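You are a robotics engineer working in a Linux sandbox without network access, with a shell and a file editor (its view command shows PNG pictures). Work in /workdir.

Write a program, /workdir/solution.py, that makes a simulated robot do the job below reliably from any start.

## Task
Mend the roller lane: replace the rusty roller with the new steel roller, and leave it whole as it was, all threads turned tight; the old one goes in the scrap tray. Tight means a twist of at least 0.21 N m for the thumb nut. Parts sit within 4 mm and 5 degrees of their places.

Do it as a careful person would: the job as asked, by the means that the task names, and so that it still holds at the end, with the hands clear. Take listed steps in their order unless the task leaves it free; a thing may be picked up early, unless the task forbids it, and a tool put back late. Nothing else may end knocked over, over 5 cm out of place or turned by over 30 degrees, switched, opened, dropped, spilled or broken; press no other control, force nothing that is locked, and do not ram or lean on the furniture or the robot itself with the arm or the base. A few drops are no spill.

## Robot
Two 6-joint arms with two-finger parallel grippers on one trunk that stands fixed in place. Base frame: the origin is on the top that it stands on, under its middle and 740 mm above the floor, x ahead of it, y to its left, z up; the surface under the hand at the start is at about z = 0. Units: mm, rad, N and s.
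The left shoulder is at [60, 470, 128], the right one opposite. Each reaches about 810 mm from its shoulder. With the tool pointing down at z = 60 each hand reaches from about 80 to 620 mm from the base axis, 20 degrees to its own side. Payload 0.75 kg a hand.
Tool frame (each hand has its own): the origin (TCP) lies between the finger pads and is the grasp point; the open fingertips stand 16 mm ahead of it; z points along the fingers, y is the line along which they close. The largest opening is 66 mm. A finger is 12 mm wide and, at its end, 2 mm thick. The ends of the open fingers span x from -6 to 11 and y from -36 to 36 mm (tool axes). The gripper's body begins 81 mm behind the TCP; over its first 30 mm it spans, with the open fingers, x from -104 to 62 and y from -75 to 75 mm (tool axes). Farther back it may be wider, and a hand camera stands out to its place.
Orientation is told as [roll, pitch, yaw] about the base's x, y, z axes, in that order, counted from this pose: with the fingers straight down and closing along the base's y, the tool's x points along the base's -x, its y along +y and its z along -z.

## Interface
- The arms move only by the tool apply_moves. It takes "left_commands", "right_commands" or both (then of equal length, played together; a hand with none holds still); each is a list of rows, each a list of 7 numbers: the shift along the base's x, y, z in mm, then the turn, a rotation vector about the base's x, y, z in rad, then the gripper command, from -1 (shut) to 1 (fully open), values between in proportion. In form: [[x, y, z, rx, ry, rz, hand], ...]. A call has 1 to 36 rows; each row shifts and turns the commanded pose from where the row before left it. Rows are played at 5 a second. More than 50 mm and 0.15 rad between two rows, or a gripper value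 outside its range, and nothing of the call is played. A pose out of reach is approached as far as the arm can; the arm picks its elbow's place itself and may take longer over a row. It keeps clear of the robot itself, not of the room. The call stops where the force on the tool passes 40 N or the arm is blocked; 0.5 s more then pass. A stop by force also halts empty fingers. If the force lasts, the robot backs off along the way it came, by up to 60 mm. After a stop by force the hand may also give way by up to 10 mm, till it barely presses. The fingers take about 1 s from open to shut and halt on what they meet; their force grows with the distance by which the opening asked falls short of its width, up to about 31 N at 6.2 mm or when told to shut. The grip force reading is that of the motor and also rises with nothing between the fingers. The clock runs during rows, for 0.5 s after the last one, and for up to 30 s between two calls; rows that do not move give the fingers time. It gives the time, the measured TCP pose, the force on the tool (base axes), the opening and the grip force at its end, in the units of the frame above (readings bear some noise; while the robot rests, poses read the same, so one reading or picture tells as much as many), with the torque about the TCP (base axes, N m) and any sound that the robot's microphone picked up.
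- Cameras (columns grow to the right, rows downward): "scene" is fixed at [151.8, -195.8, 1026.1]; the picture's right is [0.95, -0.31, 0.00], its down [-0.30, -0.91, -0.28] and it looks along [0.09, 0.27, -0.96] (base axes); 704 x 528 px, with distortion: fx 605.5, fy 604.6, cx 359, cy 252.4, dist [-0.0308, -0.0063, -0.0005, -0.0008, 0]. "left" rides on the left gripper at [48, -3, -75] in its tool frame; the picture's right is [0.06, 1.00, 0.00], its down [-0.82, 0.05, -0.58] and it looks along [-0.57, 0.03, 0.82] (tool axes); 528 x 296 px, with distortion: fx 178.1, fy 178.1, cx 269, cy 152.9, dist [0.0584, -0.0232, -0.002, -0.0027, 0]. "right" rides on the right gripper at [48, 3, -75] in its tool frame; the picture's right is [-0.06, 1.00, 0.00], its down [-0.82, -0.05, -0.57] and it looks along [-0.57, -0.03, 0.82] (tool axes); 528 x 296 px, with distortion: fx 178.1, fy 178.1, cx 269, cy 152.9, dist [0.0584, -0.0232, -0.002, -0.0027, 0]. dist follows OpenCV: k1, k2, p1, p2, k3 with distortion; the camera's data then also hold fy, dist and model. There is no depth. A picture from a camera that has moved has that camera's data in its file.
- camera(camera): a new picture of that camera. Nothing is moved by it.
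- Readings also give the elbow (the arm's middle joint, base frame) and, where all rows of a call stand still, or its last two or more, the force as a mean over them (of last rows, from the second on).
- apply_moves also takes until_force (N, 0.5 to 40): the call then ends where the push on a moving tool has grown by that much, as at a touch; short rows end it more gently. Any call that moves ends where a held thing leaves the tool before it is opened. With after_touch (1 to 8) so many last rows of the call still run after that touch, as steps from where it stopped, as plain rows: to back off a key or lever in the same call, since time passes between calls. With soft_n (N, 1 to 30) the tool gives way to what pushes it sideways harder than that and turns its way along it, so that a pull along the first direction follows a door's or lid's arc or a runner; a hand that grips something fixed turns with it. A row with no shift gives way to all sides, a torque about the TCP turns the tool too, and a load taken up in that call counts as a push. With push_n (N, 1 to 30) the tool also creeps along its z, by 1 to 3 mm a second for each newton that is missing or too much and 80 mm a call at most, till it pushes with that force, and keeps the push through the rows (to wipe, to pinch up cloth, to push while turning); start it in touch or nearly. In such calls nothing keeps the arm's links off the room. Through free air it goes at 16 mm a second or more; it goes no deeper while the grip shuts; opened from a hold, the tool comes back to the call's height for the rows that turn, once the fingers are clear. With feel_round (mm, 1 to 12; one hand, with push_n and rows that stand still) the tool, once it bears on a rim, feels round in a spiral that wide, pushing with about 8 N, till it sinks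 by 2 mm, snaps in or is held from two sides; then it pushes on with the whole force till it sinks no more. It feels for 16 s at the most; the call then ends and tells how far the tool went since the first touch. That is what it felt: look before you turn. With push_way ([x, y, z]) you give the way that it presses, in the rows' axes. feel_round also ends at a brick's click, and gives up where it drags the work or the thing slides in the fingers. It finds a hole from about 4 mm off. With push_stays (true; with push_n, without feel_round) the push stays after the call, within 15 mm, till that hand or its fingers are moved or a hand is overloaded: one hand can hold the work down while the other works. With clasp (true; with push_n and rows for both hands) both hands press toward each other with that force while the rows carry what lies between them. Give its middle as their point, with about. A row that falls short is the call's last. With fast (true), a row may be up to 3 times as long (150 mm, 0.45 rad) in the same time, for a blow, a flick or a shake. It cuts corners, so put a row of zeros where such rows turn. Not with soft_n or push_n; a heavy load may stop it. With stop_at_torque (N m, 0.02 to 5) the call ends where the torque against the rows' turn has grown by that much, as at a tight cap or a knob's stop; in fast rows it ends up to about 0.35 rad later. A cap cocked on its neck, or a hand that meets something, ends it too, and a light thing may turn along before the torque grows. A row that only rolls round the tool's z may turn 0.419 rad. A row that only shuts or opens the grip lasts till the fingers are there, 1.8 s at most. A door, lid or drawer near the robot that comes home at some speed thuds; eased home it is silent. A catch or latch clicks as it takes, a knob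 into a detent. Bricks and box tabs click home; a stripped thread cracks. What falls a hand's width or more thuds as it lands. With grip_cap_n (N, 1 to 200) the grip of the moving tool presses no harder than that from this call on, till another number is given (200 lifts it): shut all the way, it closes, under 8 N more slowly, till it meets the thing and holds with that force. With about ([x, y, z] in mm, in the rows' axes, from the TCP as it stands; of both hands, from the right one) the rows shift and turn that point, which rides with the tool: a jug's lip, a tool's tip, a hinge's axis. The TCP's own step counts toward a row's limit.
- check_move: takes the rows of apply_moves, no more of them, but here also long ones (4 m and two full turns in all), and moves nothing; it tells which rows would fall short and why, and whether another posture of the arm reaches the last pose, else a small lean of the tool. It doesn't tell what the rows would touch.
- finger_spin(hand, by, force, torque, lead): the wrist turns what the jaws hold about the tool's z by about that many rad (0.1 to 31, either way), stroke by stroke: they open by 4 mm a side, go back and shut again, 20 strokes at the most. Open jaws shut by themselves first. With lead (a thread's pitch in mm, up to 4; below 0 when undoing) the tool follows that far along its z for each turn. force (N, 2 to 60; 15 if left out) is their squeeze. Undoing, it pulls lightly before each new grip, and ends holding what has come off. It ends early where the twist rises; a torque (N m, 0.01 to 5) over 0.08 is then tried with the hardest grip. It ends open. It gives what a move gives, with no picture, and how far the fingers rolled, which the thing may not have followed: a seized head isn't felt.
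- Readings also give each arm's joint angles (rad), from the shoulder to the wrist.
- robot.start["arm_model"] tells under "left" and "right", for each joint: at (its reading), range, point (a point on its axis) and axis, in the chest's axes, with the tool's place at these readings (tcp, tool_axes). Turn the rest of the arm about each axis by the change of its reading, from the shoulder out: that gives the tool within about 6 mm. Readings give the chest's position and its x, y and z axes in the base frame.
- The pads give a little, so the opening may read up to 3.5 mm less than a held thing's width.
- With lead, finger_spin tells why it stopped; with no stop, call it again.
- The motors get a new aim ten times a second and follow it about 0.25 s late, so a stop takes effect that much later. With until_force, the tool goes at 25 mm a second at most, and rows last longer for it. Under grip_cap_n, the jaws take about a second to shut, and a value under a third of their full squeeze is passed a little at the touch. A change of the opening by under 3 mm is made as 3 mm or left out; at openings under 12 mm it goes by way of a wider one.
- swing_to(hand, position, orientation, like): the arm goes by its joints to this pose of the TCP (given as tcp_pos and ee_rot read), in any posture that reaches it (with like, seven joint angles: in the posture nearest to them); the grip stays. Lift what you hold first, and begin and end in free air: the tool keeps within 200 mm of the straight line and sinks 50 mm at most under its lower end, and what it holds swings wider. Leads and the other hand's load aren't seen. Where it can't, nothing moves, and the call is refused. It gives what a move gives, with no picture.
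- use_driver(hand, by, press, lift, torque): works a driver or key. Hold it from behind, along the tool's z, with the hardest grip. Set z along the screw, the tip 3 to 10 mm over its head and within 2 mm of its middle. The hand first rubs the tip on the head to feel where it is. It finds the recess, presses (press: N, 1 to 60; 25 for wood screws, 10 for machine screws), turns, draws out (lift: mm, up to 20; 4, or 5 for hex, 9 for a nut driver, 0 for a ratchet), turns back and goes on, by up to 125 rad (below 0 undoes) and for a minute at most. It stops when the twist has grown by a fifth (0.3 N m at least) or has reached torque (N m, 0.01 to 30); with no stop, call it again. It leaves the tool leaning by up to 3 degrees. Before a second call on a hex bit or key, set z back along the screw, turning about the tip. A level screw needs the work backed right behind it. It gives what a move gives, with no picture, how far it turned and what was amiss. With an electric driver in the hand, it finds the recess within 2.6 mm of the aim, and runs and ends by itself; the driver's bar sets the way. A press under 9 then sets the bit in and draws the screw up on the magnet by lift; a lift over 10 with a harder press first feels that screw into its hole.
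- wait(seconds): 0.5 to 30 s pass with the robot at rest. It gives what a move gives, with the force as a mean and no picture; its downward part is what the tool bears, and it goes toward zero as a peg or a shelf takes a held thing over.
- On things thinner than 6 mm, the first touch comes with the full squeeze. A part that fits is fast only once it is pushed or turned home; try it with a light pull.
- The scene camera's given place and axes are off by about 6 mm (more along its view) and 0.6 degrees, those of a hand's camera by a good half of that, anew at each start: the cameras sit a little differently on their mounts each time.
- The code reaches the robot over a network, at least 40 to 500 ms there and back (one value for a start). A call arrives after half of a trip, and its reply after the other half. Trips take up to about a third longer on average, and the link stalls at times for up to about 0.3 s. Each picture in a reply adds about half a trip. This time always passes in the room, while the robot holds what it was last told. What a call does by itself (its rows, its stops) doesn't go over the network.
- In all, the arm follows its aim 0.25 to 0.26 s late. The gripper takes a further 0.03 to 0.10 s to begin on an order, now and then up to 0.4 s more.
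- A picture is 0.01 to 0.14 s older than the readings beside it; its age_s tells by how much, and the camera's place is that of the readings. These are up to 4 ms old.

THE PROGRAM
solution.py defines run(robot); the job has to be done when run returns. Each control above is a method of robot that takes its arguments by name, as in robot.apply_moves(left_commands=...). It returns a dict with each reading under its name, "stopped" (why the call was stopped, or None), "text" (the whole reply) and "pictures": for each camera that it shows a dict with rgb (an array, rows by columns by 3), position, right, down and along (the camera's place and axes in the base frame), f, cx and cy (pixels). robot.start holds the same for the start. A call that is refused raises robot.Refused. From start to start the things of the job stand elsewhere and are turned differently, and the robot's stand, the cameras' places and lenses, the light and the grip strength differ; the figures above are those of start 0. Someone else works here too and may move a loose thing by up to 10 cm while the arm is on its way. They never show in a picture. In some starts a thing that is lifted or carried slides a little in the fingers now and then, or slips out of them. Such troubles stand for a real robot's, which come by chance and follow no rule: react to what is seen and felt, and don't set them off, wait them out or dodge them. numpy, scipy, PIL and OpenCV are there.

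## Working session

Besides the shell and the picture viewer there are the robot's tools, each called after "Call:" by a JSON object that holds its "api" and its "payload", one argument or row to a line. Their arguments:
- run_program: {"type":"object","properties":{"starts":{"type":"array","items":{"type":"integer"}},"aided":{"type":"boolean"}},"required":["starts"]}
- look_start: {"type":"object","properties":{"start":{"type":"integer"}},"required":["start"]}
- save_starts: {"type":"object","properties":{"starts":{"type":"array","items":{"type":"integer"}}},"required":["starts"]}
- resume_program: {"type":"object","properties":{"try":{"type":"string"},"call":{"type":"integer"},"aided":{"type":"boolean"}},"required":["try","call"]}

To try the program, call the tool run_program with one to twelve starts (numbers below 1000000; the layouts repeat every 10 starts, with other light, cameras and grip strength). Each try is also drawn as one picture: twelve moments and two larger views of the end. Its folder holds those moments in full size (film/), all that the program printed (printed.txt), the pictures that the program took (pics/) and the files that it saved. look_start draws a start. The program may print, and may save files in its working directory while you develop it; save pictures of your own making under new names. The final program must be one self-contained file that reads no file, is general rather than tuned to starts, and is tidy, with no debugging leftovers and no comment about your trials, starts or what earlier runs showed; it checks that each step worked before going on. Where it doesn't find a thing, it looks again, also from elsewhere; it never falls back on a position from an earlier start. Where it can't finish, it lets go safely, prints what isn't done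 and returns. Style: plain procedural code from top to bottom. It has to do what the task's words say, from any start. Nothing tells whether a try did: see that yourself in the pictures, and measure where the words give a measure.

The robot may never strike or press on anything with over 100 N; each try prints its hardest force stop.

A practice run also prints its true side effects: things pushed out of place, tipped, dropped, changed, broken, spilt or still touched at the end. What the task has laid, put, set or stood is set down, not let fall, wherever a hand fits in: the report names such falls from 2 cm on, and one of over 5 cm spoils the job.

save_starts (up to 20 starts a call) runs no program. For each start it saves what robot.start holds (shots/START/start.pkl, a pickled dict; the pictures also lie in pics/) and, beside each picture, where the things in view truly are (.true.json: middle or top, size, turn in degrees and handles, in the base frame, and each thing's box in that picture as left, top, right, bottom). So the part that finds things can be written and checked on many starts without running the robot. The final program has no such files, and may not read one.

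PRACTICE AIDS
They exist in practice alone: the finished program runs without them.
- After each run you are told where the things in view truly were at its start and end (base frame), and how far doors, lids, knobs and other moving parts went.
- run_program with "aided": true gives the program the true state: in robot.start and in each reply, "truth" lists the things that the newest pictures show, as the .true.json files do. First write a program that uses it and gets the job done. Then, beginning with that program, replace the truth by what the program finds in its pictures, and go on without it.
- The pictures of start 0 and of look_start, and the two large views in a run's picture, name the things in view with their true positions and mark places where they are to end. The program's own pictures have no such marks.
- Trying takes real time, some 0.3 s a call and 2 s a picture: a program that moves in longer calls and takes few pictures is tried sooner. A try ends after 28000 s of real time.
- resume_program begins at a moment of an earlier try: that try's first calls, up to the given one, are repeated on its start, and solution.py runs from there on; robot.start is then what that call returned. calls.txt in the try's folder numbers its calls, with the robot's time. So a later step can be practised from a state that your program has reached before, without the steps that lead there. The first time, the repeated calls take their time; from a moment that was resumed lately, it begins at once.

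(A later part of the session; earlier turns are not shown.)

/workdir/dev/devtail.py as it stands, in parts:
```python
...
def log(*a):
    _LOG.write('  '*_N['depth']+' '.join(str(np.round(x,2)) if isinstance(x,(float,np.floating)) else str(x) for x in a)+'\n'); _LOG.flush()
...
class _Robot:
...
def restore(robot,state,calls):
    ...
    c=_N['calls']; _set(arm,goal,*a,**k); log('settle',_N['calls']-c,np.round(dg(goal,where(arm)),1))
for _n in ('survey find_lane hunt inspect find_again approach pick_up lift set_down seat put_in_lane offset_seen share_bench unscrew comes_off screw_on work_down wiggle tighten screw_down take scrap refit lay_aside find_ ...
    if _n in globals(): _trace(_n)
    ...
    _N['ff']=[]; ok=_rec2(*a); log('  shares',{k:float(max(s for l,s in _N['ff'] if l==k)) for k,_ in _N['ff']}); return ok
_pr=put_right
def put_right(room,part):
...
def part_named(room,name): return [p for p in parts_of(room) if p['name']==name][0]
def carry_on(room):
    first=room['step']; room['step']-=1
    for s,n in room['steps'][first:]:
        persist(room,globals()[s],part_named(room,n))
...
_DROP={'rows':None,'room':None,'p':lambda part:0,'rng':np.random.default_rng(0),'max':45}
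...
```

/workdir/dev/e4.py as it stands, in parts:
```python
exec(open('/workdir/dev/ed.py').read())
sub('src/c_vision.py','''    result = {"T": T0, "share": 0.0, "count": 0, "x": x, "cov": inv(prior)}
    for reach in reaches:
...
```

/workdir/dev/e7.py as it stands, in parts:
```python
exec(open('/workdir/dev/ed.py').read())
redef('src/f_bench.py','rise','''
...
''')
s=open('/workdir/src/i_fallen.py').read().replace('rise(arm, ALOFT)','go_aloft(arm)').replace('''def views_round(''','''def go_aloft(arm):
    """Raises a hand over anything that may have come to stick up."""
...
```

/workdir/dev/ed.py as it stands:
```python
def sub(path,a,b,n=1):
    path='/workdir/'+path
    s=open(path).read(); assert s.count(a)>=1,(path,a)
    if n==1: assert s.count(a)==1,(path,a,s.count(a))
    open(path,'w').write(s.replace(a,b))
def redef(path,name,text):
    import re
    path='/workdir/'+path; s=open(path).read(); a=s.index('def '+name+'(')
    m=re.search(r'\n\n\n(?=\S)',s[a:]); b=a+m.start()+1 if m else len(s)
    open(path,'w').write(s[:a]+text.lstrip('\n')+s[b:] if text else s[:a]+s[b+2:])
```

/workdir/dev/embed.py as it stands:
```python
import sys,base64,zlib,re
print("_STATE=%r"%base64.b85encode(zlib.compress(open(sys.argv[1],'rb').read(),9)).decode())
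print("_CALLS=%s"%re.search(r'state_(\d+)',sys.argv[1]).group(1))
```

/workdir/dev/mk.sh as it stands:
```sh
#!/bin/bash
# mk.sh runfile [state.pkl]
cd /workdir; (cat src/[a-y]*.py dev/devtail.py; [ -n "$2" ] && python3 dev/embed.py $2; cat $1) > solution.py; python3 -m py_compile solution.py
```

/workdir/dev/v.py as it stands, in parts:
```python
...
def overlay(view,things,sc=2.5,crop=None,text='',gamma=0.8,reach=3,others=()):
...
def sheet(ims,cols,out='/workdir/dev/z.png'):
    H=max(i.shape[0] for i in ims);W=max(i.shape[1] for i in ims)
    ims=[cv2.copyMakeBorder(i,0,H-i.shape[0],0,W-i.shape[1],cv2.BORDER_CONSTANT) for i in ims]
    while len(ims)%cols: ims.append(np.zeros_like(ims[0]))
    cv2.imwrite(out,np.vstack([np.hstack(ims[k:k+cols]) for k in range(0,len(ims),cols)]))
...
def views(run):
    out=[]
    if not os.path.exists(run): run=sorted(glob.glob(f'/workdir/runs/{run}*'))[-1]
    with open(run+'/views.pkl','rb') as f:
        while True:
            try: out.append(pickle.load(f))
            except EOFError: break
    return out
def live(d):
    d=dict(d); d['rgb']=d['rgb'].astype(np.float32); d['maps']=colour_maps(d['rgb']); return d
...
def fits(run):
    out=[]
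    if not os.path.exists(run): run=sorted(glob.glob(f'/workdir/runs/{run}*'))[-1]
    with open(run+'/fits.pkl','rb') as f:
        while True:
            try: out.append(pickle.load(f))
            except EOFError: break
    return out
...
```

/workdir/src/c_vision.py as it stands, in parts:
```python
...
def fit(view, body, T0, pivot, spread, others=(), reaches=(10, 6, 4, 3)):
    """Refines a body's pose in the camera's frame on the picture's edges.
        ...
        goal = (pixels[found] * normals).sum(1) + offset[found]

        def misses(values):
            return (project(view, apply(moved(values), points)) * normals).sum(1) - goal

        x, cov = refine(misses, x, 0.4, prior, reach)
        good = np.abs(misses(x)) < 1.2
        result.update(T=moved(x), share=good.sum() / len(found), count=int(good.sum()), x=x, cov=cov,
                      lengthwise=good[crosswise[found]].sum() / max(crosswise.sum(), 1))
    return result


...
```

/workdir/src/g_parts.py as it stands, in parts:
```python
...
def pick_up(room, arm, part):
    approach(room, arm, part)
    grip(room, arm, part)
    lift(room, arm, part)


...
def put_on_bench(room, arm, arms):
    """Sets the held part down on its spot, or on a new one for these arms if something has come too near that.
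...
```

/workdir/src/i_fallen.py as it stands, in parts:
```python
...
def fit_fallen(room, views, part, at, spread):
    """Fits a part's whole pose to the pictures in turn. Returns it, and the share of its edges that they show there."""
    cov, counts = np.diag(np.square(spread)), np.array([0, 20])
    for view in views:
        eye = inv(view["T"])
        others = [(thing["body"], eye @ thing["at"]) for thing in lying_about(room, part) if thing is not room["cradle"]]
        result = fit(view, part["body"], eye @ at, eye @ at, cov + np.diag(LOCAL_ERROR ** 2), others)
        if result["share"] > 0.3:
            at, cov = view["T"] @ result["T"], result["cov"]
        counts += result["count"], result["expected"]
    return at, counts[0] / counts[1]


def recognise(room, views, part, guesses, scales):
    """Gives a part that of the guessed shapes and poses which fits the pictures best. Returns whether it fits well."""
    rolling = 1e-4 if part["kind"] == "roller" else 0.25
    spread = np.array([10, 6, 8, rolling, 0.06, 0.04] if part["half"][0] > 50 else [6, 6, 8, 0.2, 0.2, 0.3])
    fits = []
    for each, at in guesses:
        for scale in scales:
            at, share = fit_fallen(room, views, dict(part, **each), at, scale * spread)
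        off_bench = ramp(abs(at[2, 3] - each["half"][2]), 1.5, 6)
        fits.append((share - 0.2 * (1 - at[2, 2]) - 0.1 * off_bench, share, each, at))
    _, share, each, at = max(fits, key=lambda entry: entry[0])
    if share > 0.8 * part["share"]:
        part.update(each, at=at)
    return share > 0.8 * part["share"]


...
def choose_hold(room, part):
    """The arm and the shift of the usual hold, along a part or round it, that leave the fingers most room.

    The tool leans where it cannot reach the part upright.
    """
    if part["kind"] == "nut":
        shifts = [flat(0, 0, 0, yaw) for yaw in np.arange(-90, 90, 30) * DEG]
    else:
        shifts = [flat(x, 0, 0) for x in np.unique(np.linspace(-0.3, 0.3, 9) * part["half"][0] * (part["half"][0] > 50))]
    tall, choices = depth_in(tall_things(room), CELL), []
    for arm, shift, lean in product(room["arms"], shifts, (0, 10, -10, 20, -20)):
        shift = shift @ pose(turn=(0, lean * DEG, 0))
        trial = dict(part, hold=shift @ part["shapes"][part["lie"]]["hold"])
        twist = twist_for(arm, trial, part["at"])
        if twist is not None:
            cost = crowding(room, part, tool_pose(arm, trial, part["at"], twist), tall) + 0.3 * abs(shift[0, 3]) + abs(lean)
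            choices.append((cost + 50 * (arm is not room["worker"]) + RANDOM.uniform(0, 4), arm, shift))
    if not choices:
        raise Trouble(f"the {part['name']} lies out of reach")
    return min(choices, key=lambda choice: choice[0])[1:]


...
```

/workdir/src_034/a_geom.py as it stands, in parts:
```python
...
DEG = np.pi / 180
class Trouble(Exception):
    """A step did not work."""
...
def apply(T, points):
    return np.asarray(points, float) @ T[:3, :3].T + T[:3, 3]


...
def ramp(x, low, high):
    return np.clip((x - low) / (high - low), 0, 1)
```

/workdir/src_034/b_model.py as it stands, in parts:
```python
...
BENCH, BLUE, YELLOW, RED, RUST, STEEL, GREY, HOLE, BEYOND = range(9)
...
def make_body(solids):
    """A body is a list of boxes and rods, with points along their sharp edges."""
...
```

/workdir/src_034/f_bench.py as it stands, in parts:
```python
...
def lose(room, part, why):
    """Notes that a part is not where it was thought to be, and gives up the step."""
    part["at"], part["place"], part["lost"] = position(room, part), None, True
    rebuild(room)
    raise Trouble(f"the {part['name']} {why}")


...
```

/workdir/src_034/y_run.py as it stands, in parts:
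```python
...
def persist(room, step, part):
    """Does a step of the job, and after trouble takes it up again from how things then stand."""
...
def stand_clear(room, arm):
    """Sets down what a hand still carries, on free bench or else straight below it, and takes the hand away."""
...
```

View /workdir/dev/z.png

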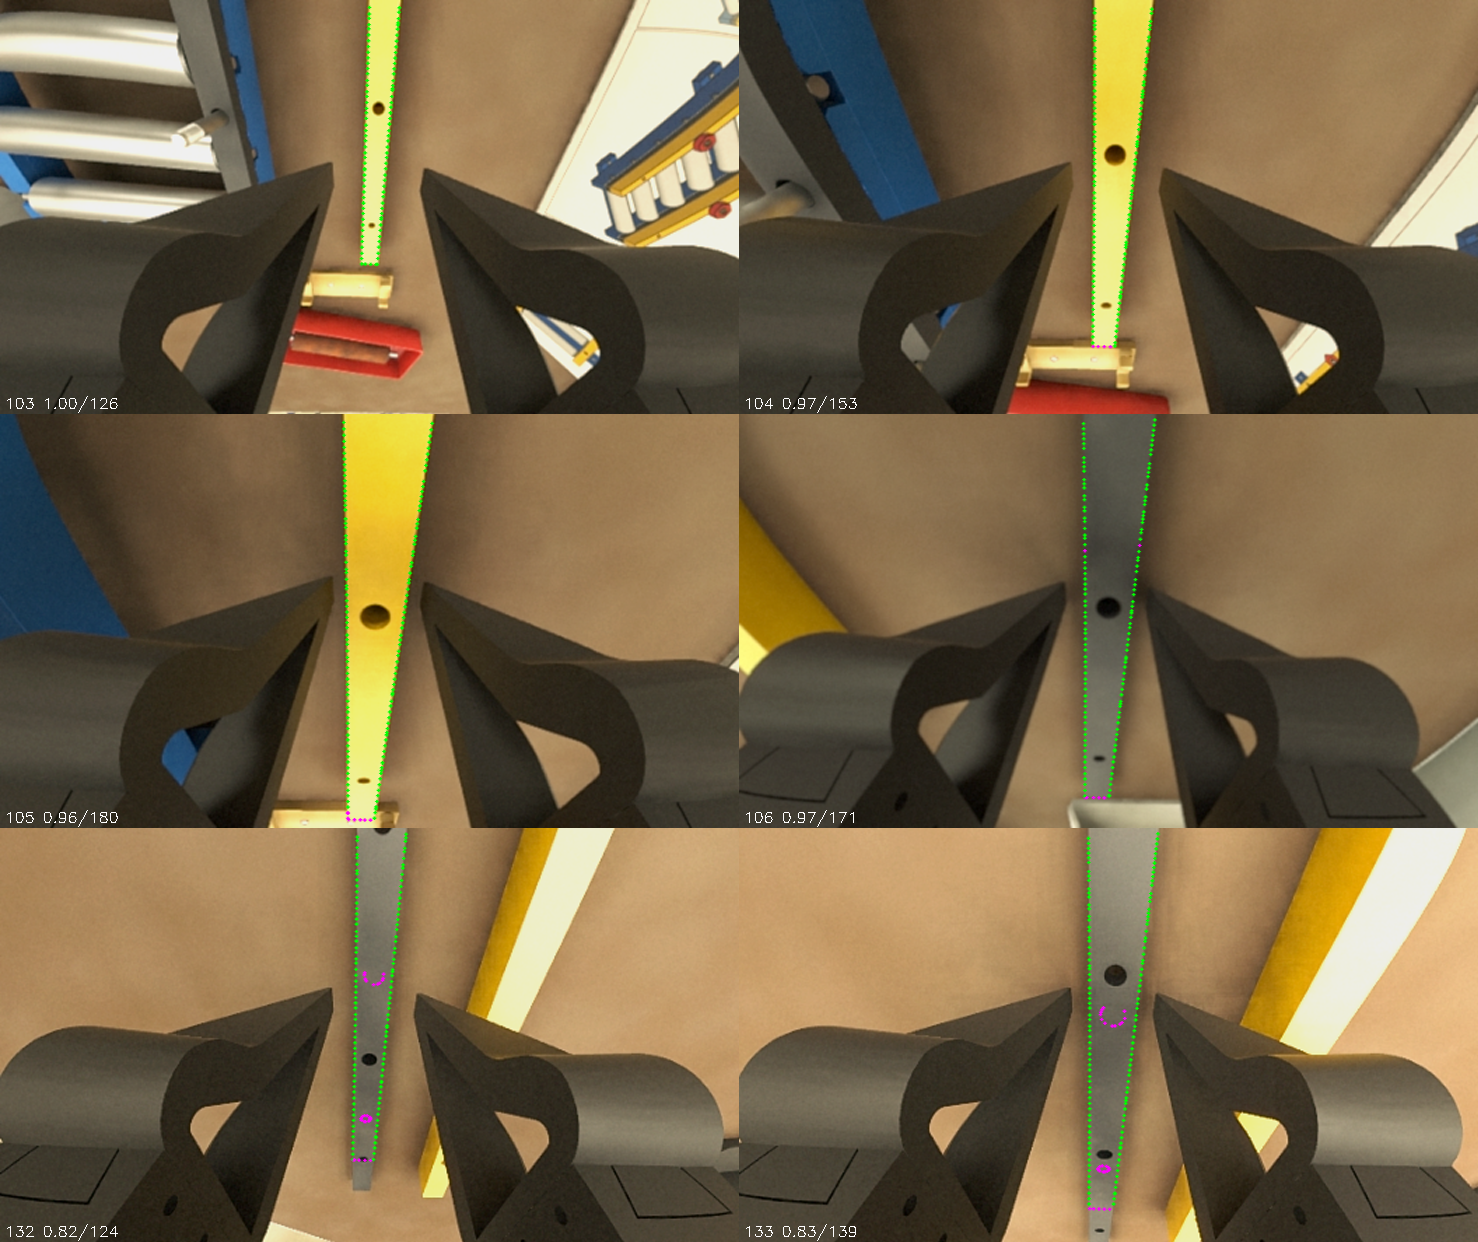

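```bash
cd /workdir && python3 - <<'EOF'
exec(open('/workdir/dev/ed.py').read())
sub('src/c_vision.py','lengthwise=good[crosswise[found]].sum() / max(crosswise.sum(), 1))','lengthwise=(good[crosswise[found]].sum() + 3) / (crosswise.sum() + 6))')
EOF
cat > dev/x19.py <<'EOF'
def run(robot):
    robot=_Robot(robot); room=restore(robot,_STATE,_CALLS); _DROP['room']=room
    carry_on(room)
    for arm in room['arms']: stand_clear(room,arm)
EOF
grep -n "CHECKPOINT" runs/034_start120/log.txt | sed -n 9,14p; grep -n "CHECKPOINT" runs/034_start129/log.txt | sed -n 4,10p; dev/mk.sh dev/x19.py runs/034_start120/state_794.pkl
```

```text
372:CHECKPOINT 572 put_right new roller t 800.3 cpu 21
441:CHECKPOINT 697 before 8 far keeper bar t 1006.1 cpu 31
468:CHECKPOINT 748 before 9 far guide rail t 1058.0 cpu 31
497:CHECKPOINT 794 before 10 near keeper bar t 1106.2 cpu 32
156:CHECKPOINT 215 put_right far keeper bar t 357.6 cpu 11
195:CHECKPOINT 284 before 3 near thumb nut t 461.4 cpu 17
280:CHECKPOINT 394 put_right near thumb nut t 626.8 cpu 20
311:CHECKPOINT 434 put_right near thumb nut t 718.3 cpu 28
347:CHECKPOINT 480 put_right near thumb nut t 814.8 cpu 34
379:  CHECKPOINT 527 turn_over t 914.4 cpu 42
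404:CHECKPOINT 596 before 4 near guide rail t 998.8 cpu 43
```

Call:
{"api": "resume_program", "payload": {
  "try": "034_start120",
  "call": 794
}}

```text
start 120: the program crashed; ended at 1173 s after 32 calls; force stops 0; side effects: none; picture: runs/035_start120/film.png
truly, at the start (base frame, mm): roller lane frame middle [199.0, 149.0, 51.0], turned -91.0 degrees; steel roller middle [203.0, 286.0, 45.0], turned -91.0 degrees; steel roller middle [201.0, 231.0, 45.0], turned -91.0 degrees; steel roller middle [200.0, 176.0, 45.0], turned -91.0 degrees; steel roller middle [355.0, -76.0, 30.0], turned -90.0 degrees; steel roller middle [197.0, 66.0, 45.0], turned -91.0 degrees; steel roller middle [196.0, 11.0, 45.0], turned -91.0 degrees; keeper bar middle [114.0, 151.0, 56.0], turned -91.0 degrees; guide rail middle [114.0, 151.0, 75.0], turned -91.0 degrees; keeper bar middle [285.0, 146.0, 56.0], turned -91.0 degrees; guide rail middle [285.0, 146.0, 75.0], turned -91.0 degrees; thumb nut middle [114.0, 151.0, 96.0], turned -91.0 degrees; thumb nut middle [285.0, 146.0, 96.0], turned -91.0 degrees; rusty roller middle [199.0, 121.0, 45.0], turned -91.0 degrees; scrap tray top [351.0, -203.0, 4.0], turned -105.0 degrees; scrap tray middle [351.0, -203.0, 18.0], turned -105.0 degrees
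truly, at the end (base frame, mm): roller lane frame middle [199.0, 149.0, 51.0], turned -92.0 degrees; steel roller middle [203.0, 287.0, 45.0], turned -92.0 degrees; steel roller middle [201.0, 232.0, 45.0], turned -92.0 degrees; steel roller middle [200.0, 177.0, 45.0], turned -92.0 degrees; steel roller middle [199.0, 121.0, 45.0], turned -91.0 degrees; steel roller middle [197.0, 67.0, 45.0], turned -92.0 degrees; steel roller middle [196.0, 12.0, 45.0], turned -92.0 degrees; keeper bar middle [418.0, 600.0, 6.0], turned 131.0 degrees; guide rail middle [410.0, 509.0, 13.0], turned -50.0 degrees; keeper bar middle [285.0, 147.0, 56.0], turned -92.0 degrees; guide rail middle [285.0, 146.0, 75.0], turned -91.0 degrees; thumb nut middle [389.0, 110.0, 8.0], turned -63.0 degrees; thumb nut middle [386.0, 211.0, 8.0], turned 20.0 degrees; rusty roller middle [346.0, -203.0, 20.0], turned -104.0 degrees; scrap tray top [351.0, -203.0, 4.0], turned -105.0 degrees
Trouble: the near keeper bar is not where it was.
Trouble: the near keeper bar lies out of reach.
Trouble: the near keeper bar lies out of reach.
Trouble: the near keeper bar lies out of reach.
Trouble: the near keeper bar lies out of reach.
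Trouble: the near keeper bar lies out of reach.
Trouble: the near keeper bar lies out of reach.
Traceback (most recent call last):
  File "solution.py", line 2164, in run
    carry_on(room)
    ~~~~~~~~^^^^^^
  File "solution.py", line 2134, in carry_on
    persist(room,globals()[s],part_named(room,n))
    ~~~~~~~^^^^^^^^^^^^^^^^^^^^^^^^^^^^^^^^^^^^^^
  File "solution.py", line 2102, in persist
    room['step']=room.get('step',-1)+1; checkpoint(room,f"before {room['step']} {part['name']}"); return _per(room,step,part)
                                                                                                         ~~~~^^^^^^^^^^^^^^^^
  File "solution.py", line 1935, in persist
    raise Trouble("it did not work in seven attempts")
<run_path>.Trouble: it did not work in seven attempts
```

```bash
cd /workdir && head -50 runs/035_start120/log.txt | cut -c1-190
```

```text
CHECKPOINT 795 before 10 near keeper bar t 1107.5 cpu 1
refit near keeper bar [c795]
  take left near keeper bar [c795]
    pick_up left near keeper bar [c795]
      approach left near keeper bar [c795]
        v0 locate near keeper bar ok 0.99/108 at [467.1 528.6 153.1 130.3] corr [ 0.3  0.1  0.2 -0.1  0.1 -0.1] thing [-0.1  0.   0.   0. ]
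        v1 locate near keeper bar FAILED 0.81/120 at [466.5 534.1  56.5 130.7] corr [ 0.  0.  0.  0. -0. -0.] thing [0. 0. 0. 0.]
        settle 2 [-0.2  0.4  0.7 -0.1  0.1 -0.1]
        find_again left near keeper bar [c802]
          inspect left near keeper bar [c802]
            v2 search near keeper bar [409.7 604.3   6.  132.6] 0.73 was [469.7 530.3   6.  130.6] 0.3s
            v2 locate near keeper bar ok 0.89/128 at [453.4 514.5 201.2  41.1] corr [ 0.  -0.   0.2  0.   0.   0. ] thing [-0.2 -1.3  0.  -1.9]
           -> True
        TROUBLE find_again the near keeper bar is not where it was
      TROUBLE approach the near keeper bar is not where it was
    TROUBLE pick_up the near keeper bar is not where it was
  TROUBLE take the near keeper bar is not where it was
TROUBLE refit the near keeper bar is not where it was
CHECKPOINT 806 put_right near keeper bar t 1129.4 cpu 2
put_right near keeper bar [c806]
  find_fallen near keeper bar [c806]
    find_again left lane [c806]
      inspect left lane [c806]
        v3 search lane [197.8 151.3   0.  -89.3] 0.47 was [191.8 151.3   0.  -91.3] 0.6s
        v3 locate lane ok 0.83/605 at [168.9 152.1 204.6  -1.6] corr [ 0.   0.1 -0.5 -0.  -0.1 -0. ] thing [-0.1 -0.2  0.   0. ]
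       -> True
    views_round [409.5 603.    6.  130.7] [c808]
      v4 locate lane FAILED 0.00/0 at [387.8 584.2 199.1  40.5] corr [ 0.  0.  0. -0.  0.  0.] thing [ 0.  0.  0. -0.]
      v5 locate lane FAILED 0.00/0 at [391.9 517.7 201.7  77.8] corr [ 0.  0.  0.  0. -0.  0.] thing [ 0.  0.  0. -0.]
      v6 locate lane FAILED 0.93/14 at [335.7 653.8 201.  -35.9] corr [ 0.  0.  0.  0. -0.  0.] thing [ 0.  0.  0. -0.]
      v7 locate lane FAILED 0.00/0 at [279.6 555.4 202.1  20.5] corr [ 0.  0.  0. -0.  0.  0.] thing [ 0.  0.  0. -0.]
    match 5 [410. 605.   4.   0.  -0. 131.] 0.8
    views_round [409.8 604.6   3.8 130.9] [c818]
      v9 locate lane FAILED 0.00/0 at [389.5 589.9 197.5  41.1] corr [ 0.  0.  0. -0.  0. -0.] thing [ 0.  0.  0. -0.]
      v10 locate lane FAILED 0.00/0 at [391.2 516.  201.   78. ] corr [ 0.  0.  0.  0.  0. -0.] thing [ 0.  0.  0. -0.]
      v11 locate lane FAILED 0.90/18 at [335.7 657.  201.1 -35.9] corr [ 0.  0.  0. -0. -0. -0.] thing [ 0.  0.  0. -0.]
      v12 locate lane FAILED 0.00/0 at [281.6 556.5 202.   20.4] corr [ 0.  0.  0. -0.  0. -0.] thing [ 0.  0.  0. -0.]
    match 9 [411. 603.   4.   0.   0. 131.] 0.88
    v12 recognise True lie 0 [411. 604.   7.  52.   0. 131.] TRUE None
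      shares {0: 0.9, 1: 0.8}
TROUBLE put_right the near keeper bar lies out of reach
CHECKPOINT 826 put_right near keeper bar t 1173.2 cpu 9
put_right near keeper bar [c826]
TROUBLE put_right the near keeper bar lies out of reach
CHECKPOINT 826 put_right near keeper bar t 1173.2 cpu 10
put_right near keeper bar [c826]
TROUBLE put_right the near keeper bar lies out of reach
CHECKPOINT 826 put_right near keeper bar t 1173.2 cpu 10
put_right near keeper bar [c826]
TROUBLE put_right the near keeper bar lies out of reach
```

```bash
cd /workdir && cat > dev/t2.py <<'EOF'
exec(open('/workdir/dev/v.py').read())
run='035_start120'
V=views(run); F=fits(run)
L=[f for f in F if f[0] in (9,10,11,12) and len(f[1])==4]
for i,f in enumerate(L):
    n,sol,T0,piv,spread,others,reaches,r=f
    at=V[n]['T']@r['T']
    if i%4==3 or i<8: print(i//8,n,np.round(at[:3,3],1),np.round(Rotation.from_matrix(at[:3,:3]).as_euler('xyz')/DEG),round(r['share'],2),r['count'],r['expected'],round(r['lengthwise'],2))
ims=[]
for g in (0,1):
  for f in L[8*g+4:8*g+8]:
    n,sol,T0,piv,spread,others,reaches,r=f
    ims.append(overlay(live(V[n]),[(make_body(sol),r['T'])],1.5,None,f"{n} {r['share']:.2f}",others=[(make_body(s),T) for s,T in others]))
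sheet([ims[k] for k in (0,4,1,5,2,6,3,7)],2)
EOF
python3 dev/t2.py
```

```text
0 9 [409.8 602.7   5.6] [ -2.   0. 131.] 0.84 127 152 0.9
0 10 [410.3 602.9   5.3] [ -3.   0. 131.] 0.63 100 159 0.81
0 11 [410.  602.7   4.9] [ -2.   0. 131.] 1.0 144 146 0.88
0 12 [410.4 602.5   5. ] [ -2.   0. 131.] 0.98 93 95 0.82
0 9 [409.8 602.7   5.6] [ -2.   0. 131.] 0.87 135 155 0.9
0 10 [410.3 603.    5.3] [ -3.   0. 131.] 0.63 104 166 0.81
0 11 [410.1 602.7   4.9] [ -3.   0. 131.] 1.0 145 147 0.88
0 12 [410.4 602.6   5. ] [ -3.   0. 131.] 0.98 93 95 0.82
1 12 [411.4 604.2   6.8] [ 51.   0. 131.] 0.96 71 74 0.57
1 12 [411.3 604.    7.2] [ 52.   0. 131.] 0.96 70 73 0.57
2 12 [411.1 603.4   3.7] [  6.  -0. 131.] 0.67 60 90 0.32
2 12 [411.  603.3   3.8] [  6.  -0. 131.] 0.65 58 89 0.32
3 12 [411.2 603.5   3.5] [  7.  -0. 131.] 0.63 57 90 0.3
3 12 [411.  603.4   3.8] [  6.  -0. 131.] 0.66 59 90 0.32
```

View /workdir/dev/z.png

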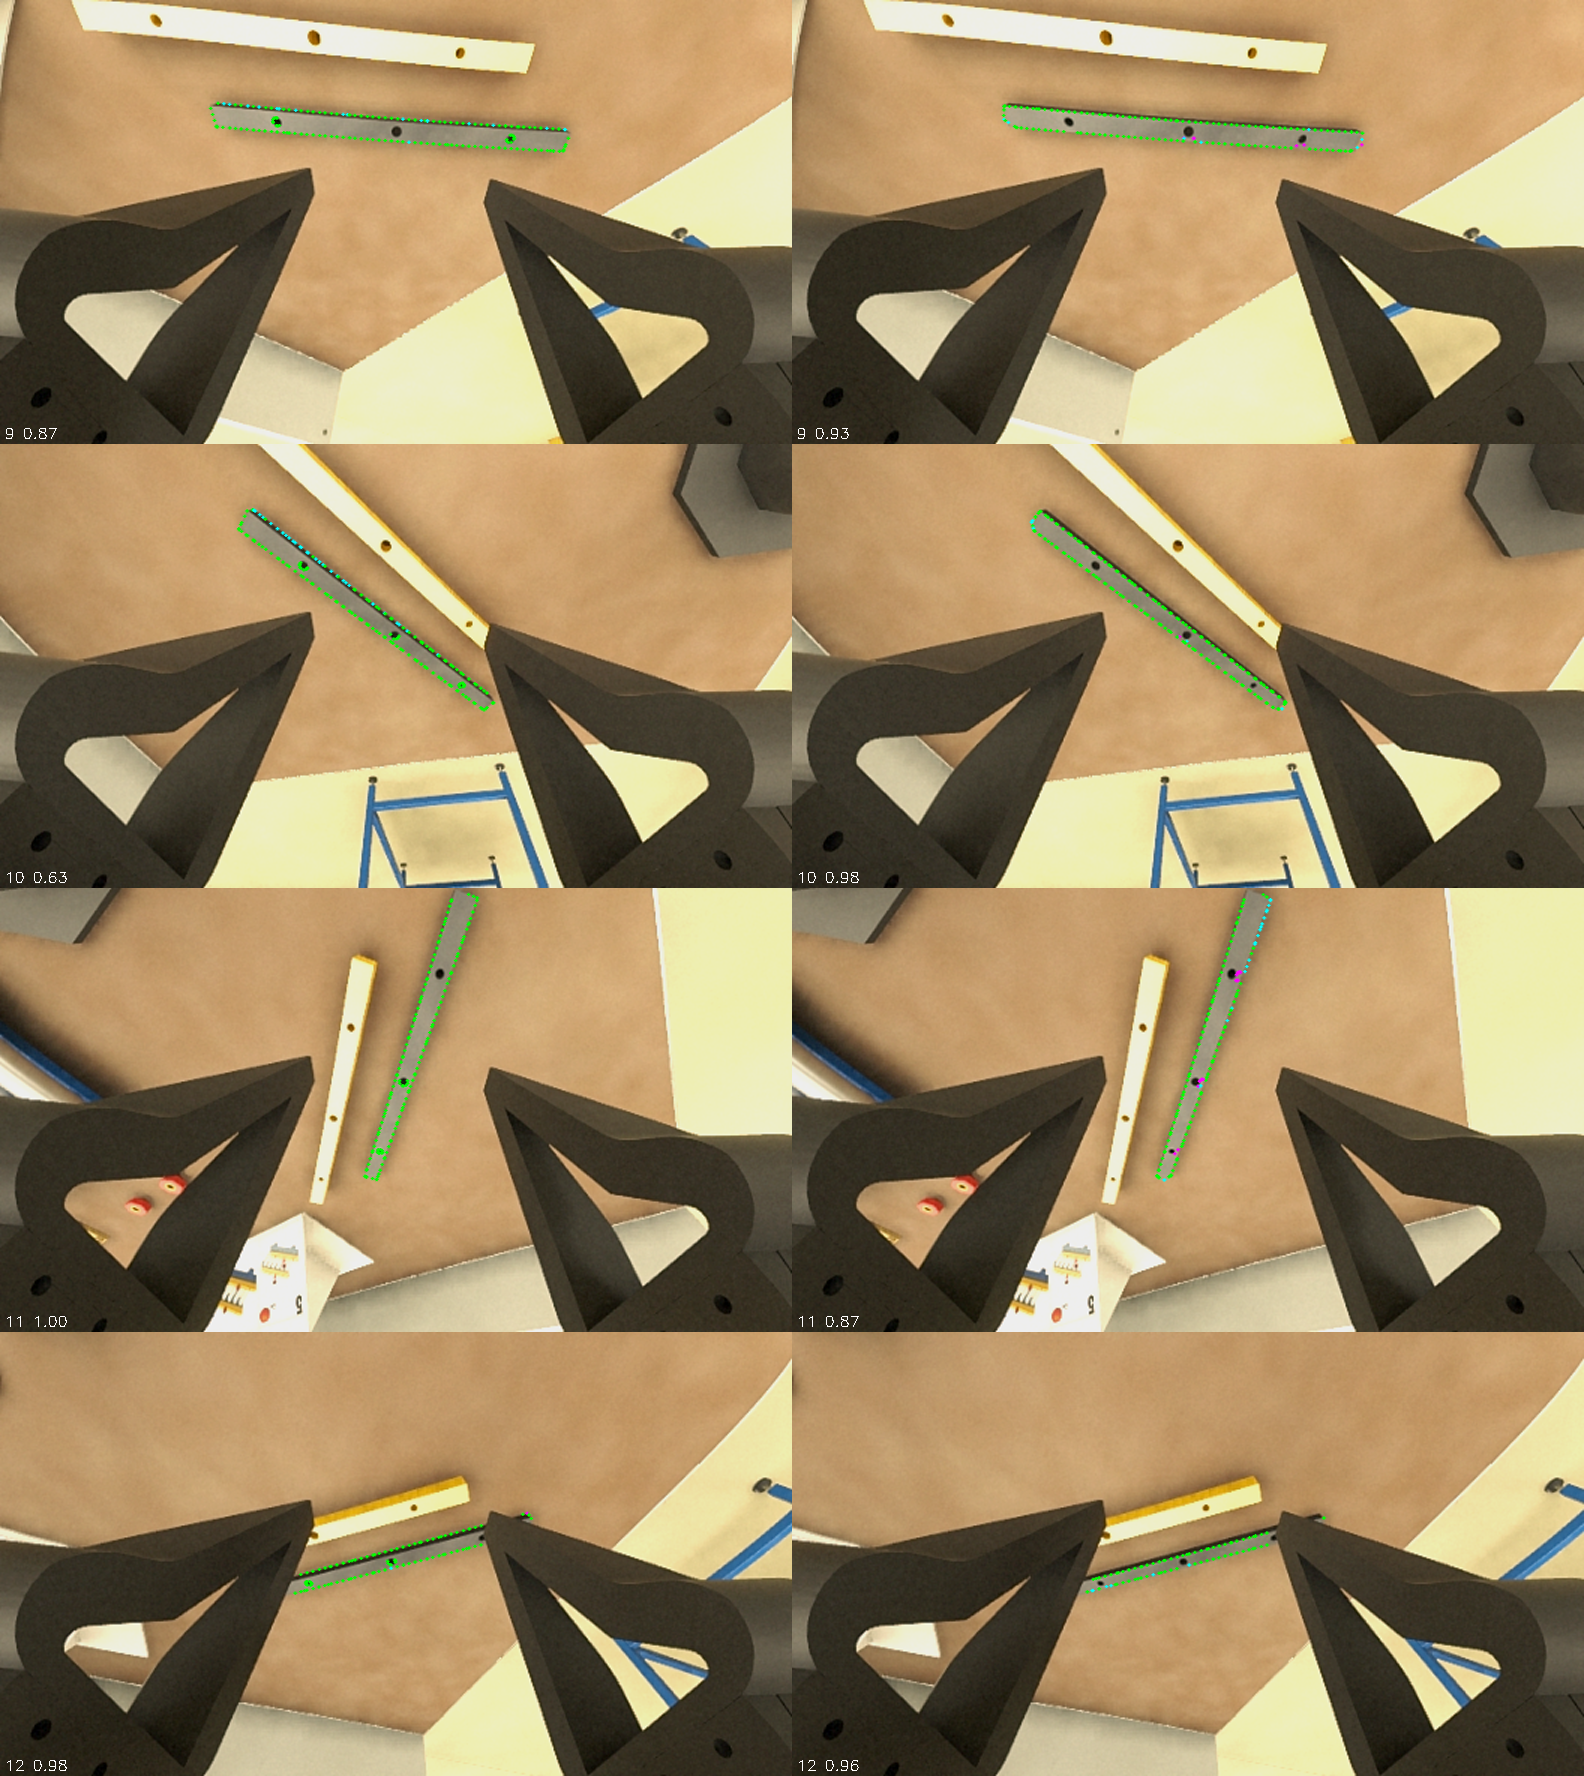

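```bash
cd /workdir && cat > dev/rec.py <<'EOF'
import sys
exec(open('/workdir/dev/v.py').read())
from multiprocessing import Pool
def lie_of(sol):
    if len(sol)==2: return 'roller',0
    if len(sol)==3: return 'nut',(1 if sol[0][0]==0 else 0 if sol[0][1][2]>0 else 2)
    return ('rail' if sol[0][3]==YELLOW else 'keeper'),int(sol[1][0]==1)
def one(run):
    V=views(run); calls=[]; prev=None; cache={}
    for n,sol,T0,piv,spread,others,reaches,r in fits(run):
        if n is None or n>=len(V) or np.ndim(spread)!=2 or not np.allclose(piv,T0): prev=None; continue
        s=spread[0,0]-1.44; first=min(abs(s-x) for x in (100,36,16,5.76))<1e-6; half=min(abs(s-x) for x in (25,9))<1e-6
        kind=lie_of(sol)
        new_guess=prev is None or (first and (n<=prev[0] or kind!=prev[1]))
        if prev is None or (new_guess and (abs(s-prev[2])>1e-6 or (prev[1][1]>kind[1]) or (kind[0]=='roller'))): calls.append([])
        if new_guess: calls[-1].append({'kind':kind,'fits':[],'sol':sol}); s0=s
        elif half and n<=prev[0]: calls[-1][-1]['fits']=[]
        calls[-1][-1]['fits'].append((n,T0,piv,spread,others,reaches)); prev=(n,kind,s0)
    out=[]
    for call in calls:
        rows=[]
        for g in call:
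            body=make_body(g['sol']); c=np.array([0,20]); L=[]; at=None
            for n,T0,piv,spread,others,reaches in g['fits']:
                if n not in cache: cache[n]=live(V[n])
                r=fit(cache[n],body,T0,piv,spread,[(make_body(s),T) for s,T in others],reaches)
                if at is None: at=V[n]['T']@T0
                if r['share']>0.3: at=V[n]['T']@r['T']
                c+=r['count'],r['expected']; L.append(r['lengthwise'])
            rows.append((g['kind'],c[0]/c[1],np.mean(L),at,np.abs(body['points']).max(0)[2],apply(at,body['points'])[:,2].min()))
        out.append((run[5:],n,rows))
    return out
runs=[r for r in sorted(glob.glob('runs/03[0-9]_start*')+glob.glob('runs/02[7-9]_start*')) if os.path.exists(r+'/fits.pkl') and os.path.exists(r+'/views.pkl')]
with Pool(2) as p: R=sum(p.map(one,runs,1),[])
pickle.dump(R,open('dev/rec.pkl','wb')); print(len(R))
EOF
time python3 dev/rec.py
cat > dev/rec2.py <<'EOF'
exec(open('/workdir/dev/v.py').read())
R=pickle.load(open('dev/rec.pkl','rb'))
old=lambda r:r[1]-0.2*(1-r[3][2,2])-0.1*ramp(abs(r[3][2,3]-r[4]),1.5,6)
new=lambda r:r[1]+0.3*r[2]-0.2*(1-r[3][2,2])-0.1*ramp(abs(r[5]),1.5,6)
tilt=lambda r:round(np.degrees(np.arccos(r[3][2,2])))
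def margin(f,rows):
    b=max(rows,key=f); o=[f(r) for r in rows if r[0]!=b[0] or abs(tilt(r)-tilt(b))>15]
    return b,(f(b)-max(o) if o else 9)
for run,n,rows in R:
    a,ma=margin(old,rows); b,mb=margin(new,rows)
    if a[0]!=b[0] or abs(tilt(a)-tilt(b))>8 or min(ma,mb)<0.06:
        print(run,n,a[0][0],len(rows),'old',a[0][1],tilt(a),round(a[3][2,3]),f'{ma:.2f}','new',b[0][1],tilt(b),round(b[3][2,3]),f'{mb:.2f}','' if a[0]==b[0] and abs(tilt(a)-tilt(b))<=8 else '<<<')
EOF
python3 dev/rec2.py
```

```text
236
028_start33 93 rail 2 old 0 0 13 0.03 new 0 0 13 0.21 
029_start33 98 rail 2 old 1 3 10 0.03 new 0 1 12 0.14 <<<
030_start33 69 nut 11 old 0 4 7 0.10 new 0 4 7 0.06 
030_start33 89 nut 2 old 2 4 8 0.00 new 2 4 8 0.03 
030_start33 117 nut 2 old 2 0 8 0.02 new 2 0 8 0.05 
030_start33 118 nut 2 old 2 1 8 0.05 new 2 1 8 0.08 
030_start33 147 nut 11 old 0 7 7 0.04 new 2 9 13 0.02 <<<
030_start33 240 nut 2 old 2 1 9 0.00 new 2 1 9 0.01 
030_start33 241 nut 2 old 2 3 9 0.06 new 2 3 9 0.08 
030_start33 275 nut 11 old 0 5 7 0.07 new 0 5 7 0.02 
030_start33 277 nut 2 old 2 10 9 0.02 new 0 4 7 0.01 <<<
real	0m47.142s
user	1m20.211s
sys	0m3.329s
/workdir/dev/rec2.py:5: RuntimeWarning: invalid value encountered in arccos
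  tilt=lambda r:round(np.degrees(np.arccos(r[3][2,2])))
Traceback (most recent call last):
  File "/workdir/dev/rec2.py", line 10, in <module>
    a,ma=margin(old,rows); b,mb=margin(new,rows)
         ~~~~~~^^^^^^^^^^
  File "/workdir/dev/rec2.py", line 7, in margin
    b=max(rows,key=f); o=[f(r) for r in rows if r[0]!=b[0] or abs(tilt(r)-tilt(b))>15]
                                                                  ~~~~^^^
  File "/workdir/dev/rec2.py", line 5, in <lambda>
    tilt=lambda r:round(np.degrees(np.arccos(r[3][2,2])))
                  ~~~~~^^^^^^^^^^^^^^^^^^^^^^^^^^^^^^^^^^
ValueError: cannot convert float NaN to integer
```

```bash
cd /workdir && sed -i 's/np.arccos(r\[3\]\[2,2\])/np.arccos(min(1,r[3][2,2]))/' dev/rec2.py && sed -i 's/^new=.*/new=lambda r:r[1]+0.3*r[2]*(r[0][0]!="nut")-0.2*(1-r[3][2,2])-0.1*ramp(abs(r[5]),1.5,6)/' dev/rec2.py && python3 dev/rec2.py; grep -h "recognise" runs/029_start33/log.txt | grep "v9[5-9] \|v10[0-3] " | cut -c1-150
```

```text
028_start33 93 rail 2 old 0 0 13 0.03 new 0 0 13 0.21 
029_start33 98 rail 2 old 1 3 10 0.03 new 0 1 12 0.14 <<<
030_start33 69 nut 11 old 0 4 7 0.10 new 0 4 7 0.05 
030_start33 89 nut 2 old 2 4 8 0.00 new 2 4 8 0.01 
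030_start33 117 nut 2 old 2 0 8 0.02 new 2 0 8 0.02 
030_start33 118 nut 2 old 2 1 8 0.05 new 2 1 8 0.05 
030_start33 147 nut 11 old 0 7 7 0.04 new 2 9 13 0.02 <<<
030_start33 184 nut 11 old 0 5 8 0.10 new 0 5 8 0.06 
030_start33 240 nut 2 old 2 1 9 0.00 new 2 1 9 0.00 
030_start33 241 nut 2 old 2 3 9 0.06 new 2 3 9 0.06 
030_start33 275 nut 11 old 0 5 7 0.07 new 0 5 7 0.02 
030_start33 277 nut 2 old 2 10 9 0.02 new 2 10 9 0.02 
032_start6 27 nut 2 old 0 0 8 0.00 new 0 0 8 0.00 
032_start6 37 nut 11 old 0 2 6 0.03 new 0 2 6 0.00 
032_start6 57 nut 11 old 0 2 5 0.01 new 2 7 10 0.01 <<<
032_start7 68 nut 11 old 0 2 6 0.03 new 0 2 6 0.00 
033_start113 130 nut 11 old 0 4 7 0.09 new 0 4 7 0.06 
033_start113 132 nut 2 old 0 4 6 0.05 new 0 4 6 0.06 
033_start115 144 nut 11 old 0 3 6 0.08 new 0 3 6 0.04 
034_start122 153 rail 2 old 1 17 10 0.09 new 0 1 17 0.13 <<<
034_start122 176 nut 11 old 0 4 8 0.09 new 0 4 8 0.05 
034_start122 178 nut 2 old 0 2 7 0.05 new 0 2 7 0.05 
034_start124 76 nut 11 old 0 2 7 0.04 new 0 2 7 0.01 
034_start125 60 nut 11 old 0 7 7 0.08 new 0 7 7 0.04 
034_start126 34 nut 11 old 0 6 6 0.01 new 2 8 11 0.04 <<<
034_start126 35 nut 2 old 0 7 9 0.04 new 0 7 9 0.02 
034_start126 162 nut 11 old 0 3 7 0.04 new 2 9 12 0.00 <<<
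034_start126 163 nut 2 old 0 1 6 0.02 new 0 1 6 0.03 
034_start129 77 nut 2 old 0 4 6 0.03 new 0 4 6 0.02 
034_start129 90 nut 2 old 2 6 8 0.05 new 2 6 8 0.06 
034_start129 107 nut 2 old 0 7 4 0.01 new 2 2 6 0.00 <<<
034_start129 279 nut 11 old 0 2 90 0.05 new 0 2 90 0.05 
034_start129 320 nut 11 old 0 7 90 0.01 new 0 7 90 0.01 
034_start129 334 nut 11 old 0 8 91 0.06 new 0 8 91 0.06 
035_start120 12 keeper 4 old 0 3 5 0.00 new 0 3 5 0.14 
  v97 recognise True lie 0 [401. 517.  13.  -1.  -0.   7.] TRUE ([411.0, 522.0, 13.0], 7.0, 0)
  v98 recognise True lie 1 [400. 514.  11.   3.   1.   7.] TRUE ([411.0, 522.0, 13.0], 7.0, 0)
  v99 recognise True lie 0 [400. 517.  13.  -1.  -0.   7.] TRUE ([411.0, 522.0, 13.0], 7.0, 0)
  v103 recognise True lie 0 [390. 511.  15.   0.   0.   7.] TRUE ([401.0, 516.0, 13.0], 7.0, 0)
```

```bash
cd /workdir && sed -i 's/^new=.*/new=lambda r:r[1]+0.5*r[2]-0.3*(1-r[3][2,2])-0.15*ramp(abs(r[3][2,3]-r[4]),1.5,6)/' dev/rec2.py && sed -i 's/min(ma,mb)<0.06/(mb<0.12 and a[0][0]!="nut") or mb<0.02/' dev/rec2.py && python3 dev/rec2.py; grep -h "recognise" runs/034_start122/log.txt | cut -c1-100 | sed -n 1,12p
```

```text
029_start33 98 rail 2 old 1 3 10 0.03 new 0 1 12 0.23 <<<
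030_start33 277 nut 2 old 2 10 9 0.02 new 0 4 7 0.02 <<<
032_start6 27 nut 2 old 0 0 8 0.00 new 0 0 8 0.00 
034_start122 153 rail 2 old 1 17 10 0.09 new 0 1 17 0.07 <<<
034_start126 34 nut 11 old 0 6 6 0.01 new 0 6 6 0.01 
034_start126 35 nut 2 old 0 7 9 0.04 new 2 8 11 0.00 <<<
034_start126 163 nut 2 old 0 1 6 0.02 new 0 1 6 0.02 
034_start129 107 nut 2 old 0 7 4 0.01 new 2 2 6 0.21 <<<
034_start129 320 nut 11 old 0 7 90 0.01 new 0 7 90 0.01 
    v126 recognise True lie 0 [158. 227.   5.  -0.   0. -90.] TRUE None
    v127 recognise True lie 0 [158. 227.   5.   0.  -0. -90.] TRUE None
    v128 recognise True lie 0 [158. 227.   5.   0.  -0. -90.] TRUE None
    v151 recognise True lie 0 [396. 537.  13.  -1.   0.   7.] TRUE None
    v152 recognise True lie 0 [394. 537.  16.  -0.   0.   7.] TRUE None
    v153 recognise True lie 0 [393. 537.  15.  -0.   0.   7.] TRUE None
    v176 recognise True lie 0 [300.  17.   7.   1.  -4. -64.] TRUE None
    v177 recognise True lie 2 [300.  17.   7.   1.  -4. -64.] TRUE None
    v178 recognise True lie 0 [299.  17.   7.   0.  -2. -64.] TRUE None
```

```bash
cd /workdir && python3 - <<'EOF'
exec(open('/workdir/dev/ed.py').read())
f='src/i_fallen.py'
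sub(f,'''Returns it, and the share of its edges that they show there."""
    cov, counts = np.diag(np.square(spread)), np.array([0, 20])''','''Returns it, and the shares of its edges that are met."""
    cov, counts, lengthwise = np.diag(np.square(spread)), np.array([0, 20]), []''')
sub(f,'''        counts += result["count"], result["expected"]
    return at, counts[0] / counts[1]''','''        counts += result["count"], result["expected"]
        lengthwise.append(result["lengthwise"])
    return at, counts[0] / counts[1], np.mean(lengthwise)''')
sub(f,'at, share = fit_fallen(','at, share, lengthwise = fit_fallen(')
sub(f,'fits.append((share - 0.2 * (1 - at[2, 2]) - 0.1 * off_bench, share, each, at))','fits.append((share + 0.5 * lengthwise - 0.3 * (1 - at[2, 2]) - 0.15 * off_bench, share, each, at))')
sub(f,'''        raise Trouble(f"the {part['name']} lies out of reach")''','''        lose(room, part, "lies out of reach")''')
sub('dev/devtail.py',"put_on_bench stand_clear'","put_on_bench stand_clear check_way_up'")
sub('dev/devtail.py',"_pr=put_right","""_cw=check_way_up
def check_way_up(room,arm):
    a=arm['held']['lie']; _cw(room,arm); log('way up',a,'->',arm['held']['lie'])
_pr=put_right""")
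EOF
dev/mk.sh dev/x19.py runs/034_start120/state_794.pkl
```

```text
(no output)
```

Call:
{"api": "resume_program", "payload": {
  "try": "034_start120",
  "call": 794
}}

```text
start 120: the program ran to its end; ended at 1680 s after 416 calls; force stops 0; side effects: none; picture: runs/036_start120/film.png
truly, at the start (base frame, mm): roller lane frame middle [199.0, 149.0, 51.0], turned -91.0 degrees; steel roller middle [203.0, 286.0, 45.0], turned -91.0 degrees; steel roller middle [201.0, 231.0, 45.0], turned -91.0 degrees; steel roller middle [200.0, 176.0, 45.0], turned -91.0 degrees; steel roller middle [355.0, -76.0, 30.0], turned -90.0 degrees; steel roller middle [197.0, 66.0, 45.0], turned -91.0 degrees; steel roller middle [196.0, 11.0, 45.0], turned -91.0 degrees; keeper bar middle [114.0, 151.0, 56.0], turned -91.0 degrees; guide rail middle [114.0, 151.0, 75.0], turned -91.0 degrees; keeper bar middle [285.0, 146.0, 56.0], turned -91.0 degrees; guide rail middle [285.0, 146.0, 75.0], turned -91.0 degrees; thumb nut middle [114.0, 151.0, 96.0], turned -91.0 degrees; thumb nut middle [285.0, 146.0, 96.0], turned -91.0 degrees; rusty roller middle [199.0, 121.0, 45.0], turned -91.0 degrees; scrap tray top [351.0, -203.0, 4.0], turned -105.0 degrees; scrap tray middle [351.0, -203.0, 18.0], turned -105.0 degrees
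truly, at the end (base frame, mm): roller lane frame middle [199.0, 149.0, 51.0], turned -92.0 degrees; steel roller middle [203.0, 287.0, 45.0], turned -92.0 degrees; steel roller middle [201.0, 232.0, 45.0], turned -92.0 degrees; steel roller middle [200.0, 177.0, 45.0], turned -92.0 degrees; steel roller middle [199.0, 121.0, 45.0], turned -91.0 degrees; steel roller middle [197.0, 67.0, 45.0], turned -92.0 degrees; steel roller middle [196.0, 12.0, 45.0], turned -92.0 degrees; keeper bar middle [114.0, 152.0, 56.0], turned -91.0 degrees; guide rail middle [114.0, 152.0, 75.0], turned -92.0 degrees; keeper bar middle [285.0, 147.0, 56.0], turned -92.0 degrees; guide rail middle [285.0, 146.0, 75.0], turned -92.0 degrees; thumb nut middle [114.0, 151.0, 96.0], turned -112.0 degrees; thumb nut middle [285.0, 146.0, 96.0], turned -17.0 degrees; rusty roller middle [346.0, -203.0, 20.0], turned -104.0 degrees; scrap tray top [351.0, -203.0, 4.0], turned -105.0 degrees
Trouble: the near keeper bar is not where it was.
```

```bash
cd /workdir && cat > dev/x20.py <<'EOF'
def run(robot):
    robot=_Robot(robot); room=restore(robot,_STATE,_CALLS); _DROP['room']=room
    s,n=room['steps'][room['step']]; room['step']-=1
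    part=part_named(room,n)
    persist(room,globals()[s],part)
    pick_up(room,room['worker'],part); check_way_up(room,room['worker']); print('lie',part['lie'])
    put_on_bench(room,room['worker'],[room['worker']])
EOF
dev/mk.sh dev/x20.py runs/034_start129/state_480.pkl
```

```text
(no output)
```

Call:
{"api": "resume_program", "payload": {
  "try": "034_start129",
  "call": 480
}}

```text
start 129: the program crashed; ended at 1820 s after 586 calls; force stops 0; side effects: none; picture: runs/037_start129/film.png
truly, at the start (base frame, mm): roller lane frame middle [397.0, 387.0, 51.0], turned -121.0 degrees; steel roller middle [468.0, 506.0, 45.0], turned -121.0 degrees; steel roller middle [440.0, 458.0, 45.0], turned -121.0 degrees; steel roller middle [412.0, 411.0, 45.0], turned -121.0 degrees; steel roller middle [355.0, -76.0, 30.0], turned -90.0 degrees; steel roller middle [355.0, 316.0, 45.0], turned -121.0 degrees; steel roller middle [327.0, 269.0, 45.0], turned -121.0 degrees; keeper bar middle [324.0, 431.0, 56.0], turned -121.0 degrees; guide rail middle [324.0, 431.0, 75.0], turned -121.0 degrees; keeper bar middle [471.0, 344.0, 56.0], turned -121.0 degrees; guide rail middle [471.0, 344.0, 75.0], turned -121.0 degrees; thumb nut middle [324.0, 431.0, 96.0], turned -121.0 degrees; thumb nut middle [471.0, 344.0, 96.0], turned -121.0 degrees; rusty roller middle [383.0, 364.0, 45.0], turned -121.0 degrees; scrap tray top [277.0, -182.0, 4.0], turned 103.0 degrees; scrap tray middle [277.0, -182.0, 18.0], turned 103.0 degrees
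truly, at the end (base frame, mm): roller lane frame middle [397.0, 387.0, 51.0], turned -121.0 degrees; steel roller middle [467.0, 505.0, 45.0], turned -121.0 degrees; steel roller middle [439.0, 458.0, 45.0], turned -121.0 degrees; steel roller middle [411.0, 410.0, 45.0], turned -121.0 degrees; steel roller middle [355.0, -76.0, 30.0], turned -90.0 degrees; steel roller middle [355.0, 316.0, 45.0], turned -121.0 degrees; steel roller middle [327.0, 269.0, 45.0], turned -121.0 degrees; keeper bar middle [324.0, 431.0, 56.0], turned -121.0 degrees; guide rail middle [324.0, 431.0, 75.0], turned -121.0 degrees; keeper bar middle [510.0, 586.0, 6.0], turned -31.0 degrees; guide rail middle [335.0, 148.0, 13.0], turned -29.0 degrees; thumb nut middle [213.0, 41.0, 8.0], turned 93.0 degrees; thumb nut middle [292.0, 94.0, 8.0], turned -60.0 degrees; rusty roller middle [383.0, 363.0, 45.0], turned -121.0 degrees; scrap tray top [277.0, -182.0, 4.0], turned 103.0 degrees; scrap tray middle [277.0, -182.0, 18.0], turned 103.0 degrees
Trouble: the near thumb nut leaves the fingers no room.
Trouble: the near thumb nut leaves the fingers no room.
Trouble: the near thumb nut leaves the fingers no room.
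Trouble: the near thumb nut leaves the fingers no room.
Trouble: the near thumb nut leaves the fingers no room.
Trouble: the near thumb nut leaves the fingers no room.
Trouble: the near thumb nut leaves the fingers no room.
Traceback (most recent call last):
  File "solution.py", line 2170, in run
    persist(room,globals()[s],part)
    ~~~~~~~^^^^^^^^^^^^^^^^^^^^^^^^
  File "solution.py", line 2103, in persist
    room['step']=room.get('step',-1)+1; checkpoint(room,f"before {room['step']} {part['name']}"); return _per(room,step,part)
                                                                                                         ~~~~^^^^^^^^^^^^^^^^
  File "solution.py", line 1936, in persist
    raise Trouble("it did not work in seven attempts")
<run_path>.Trouble: it did not work in seven attempts
```

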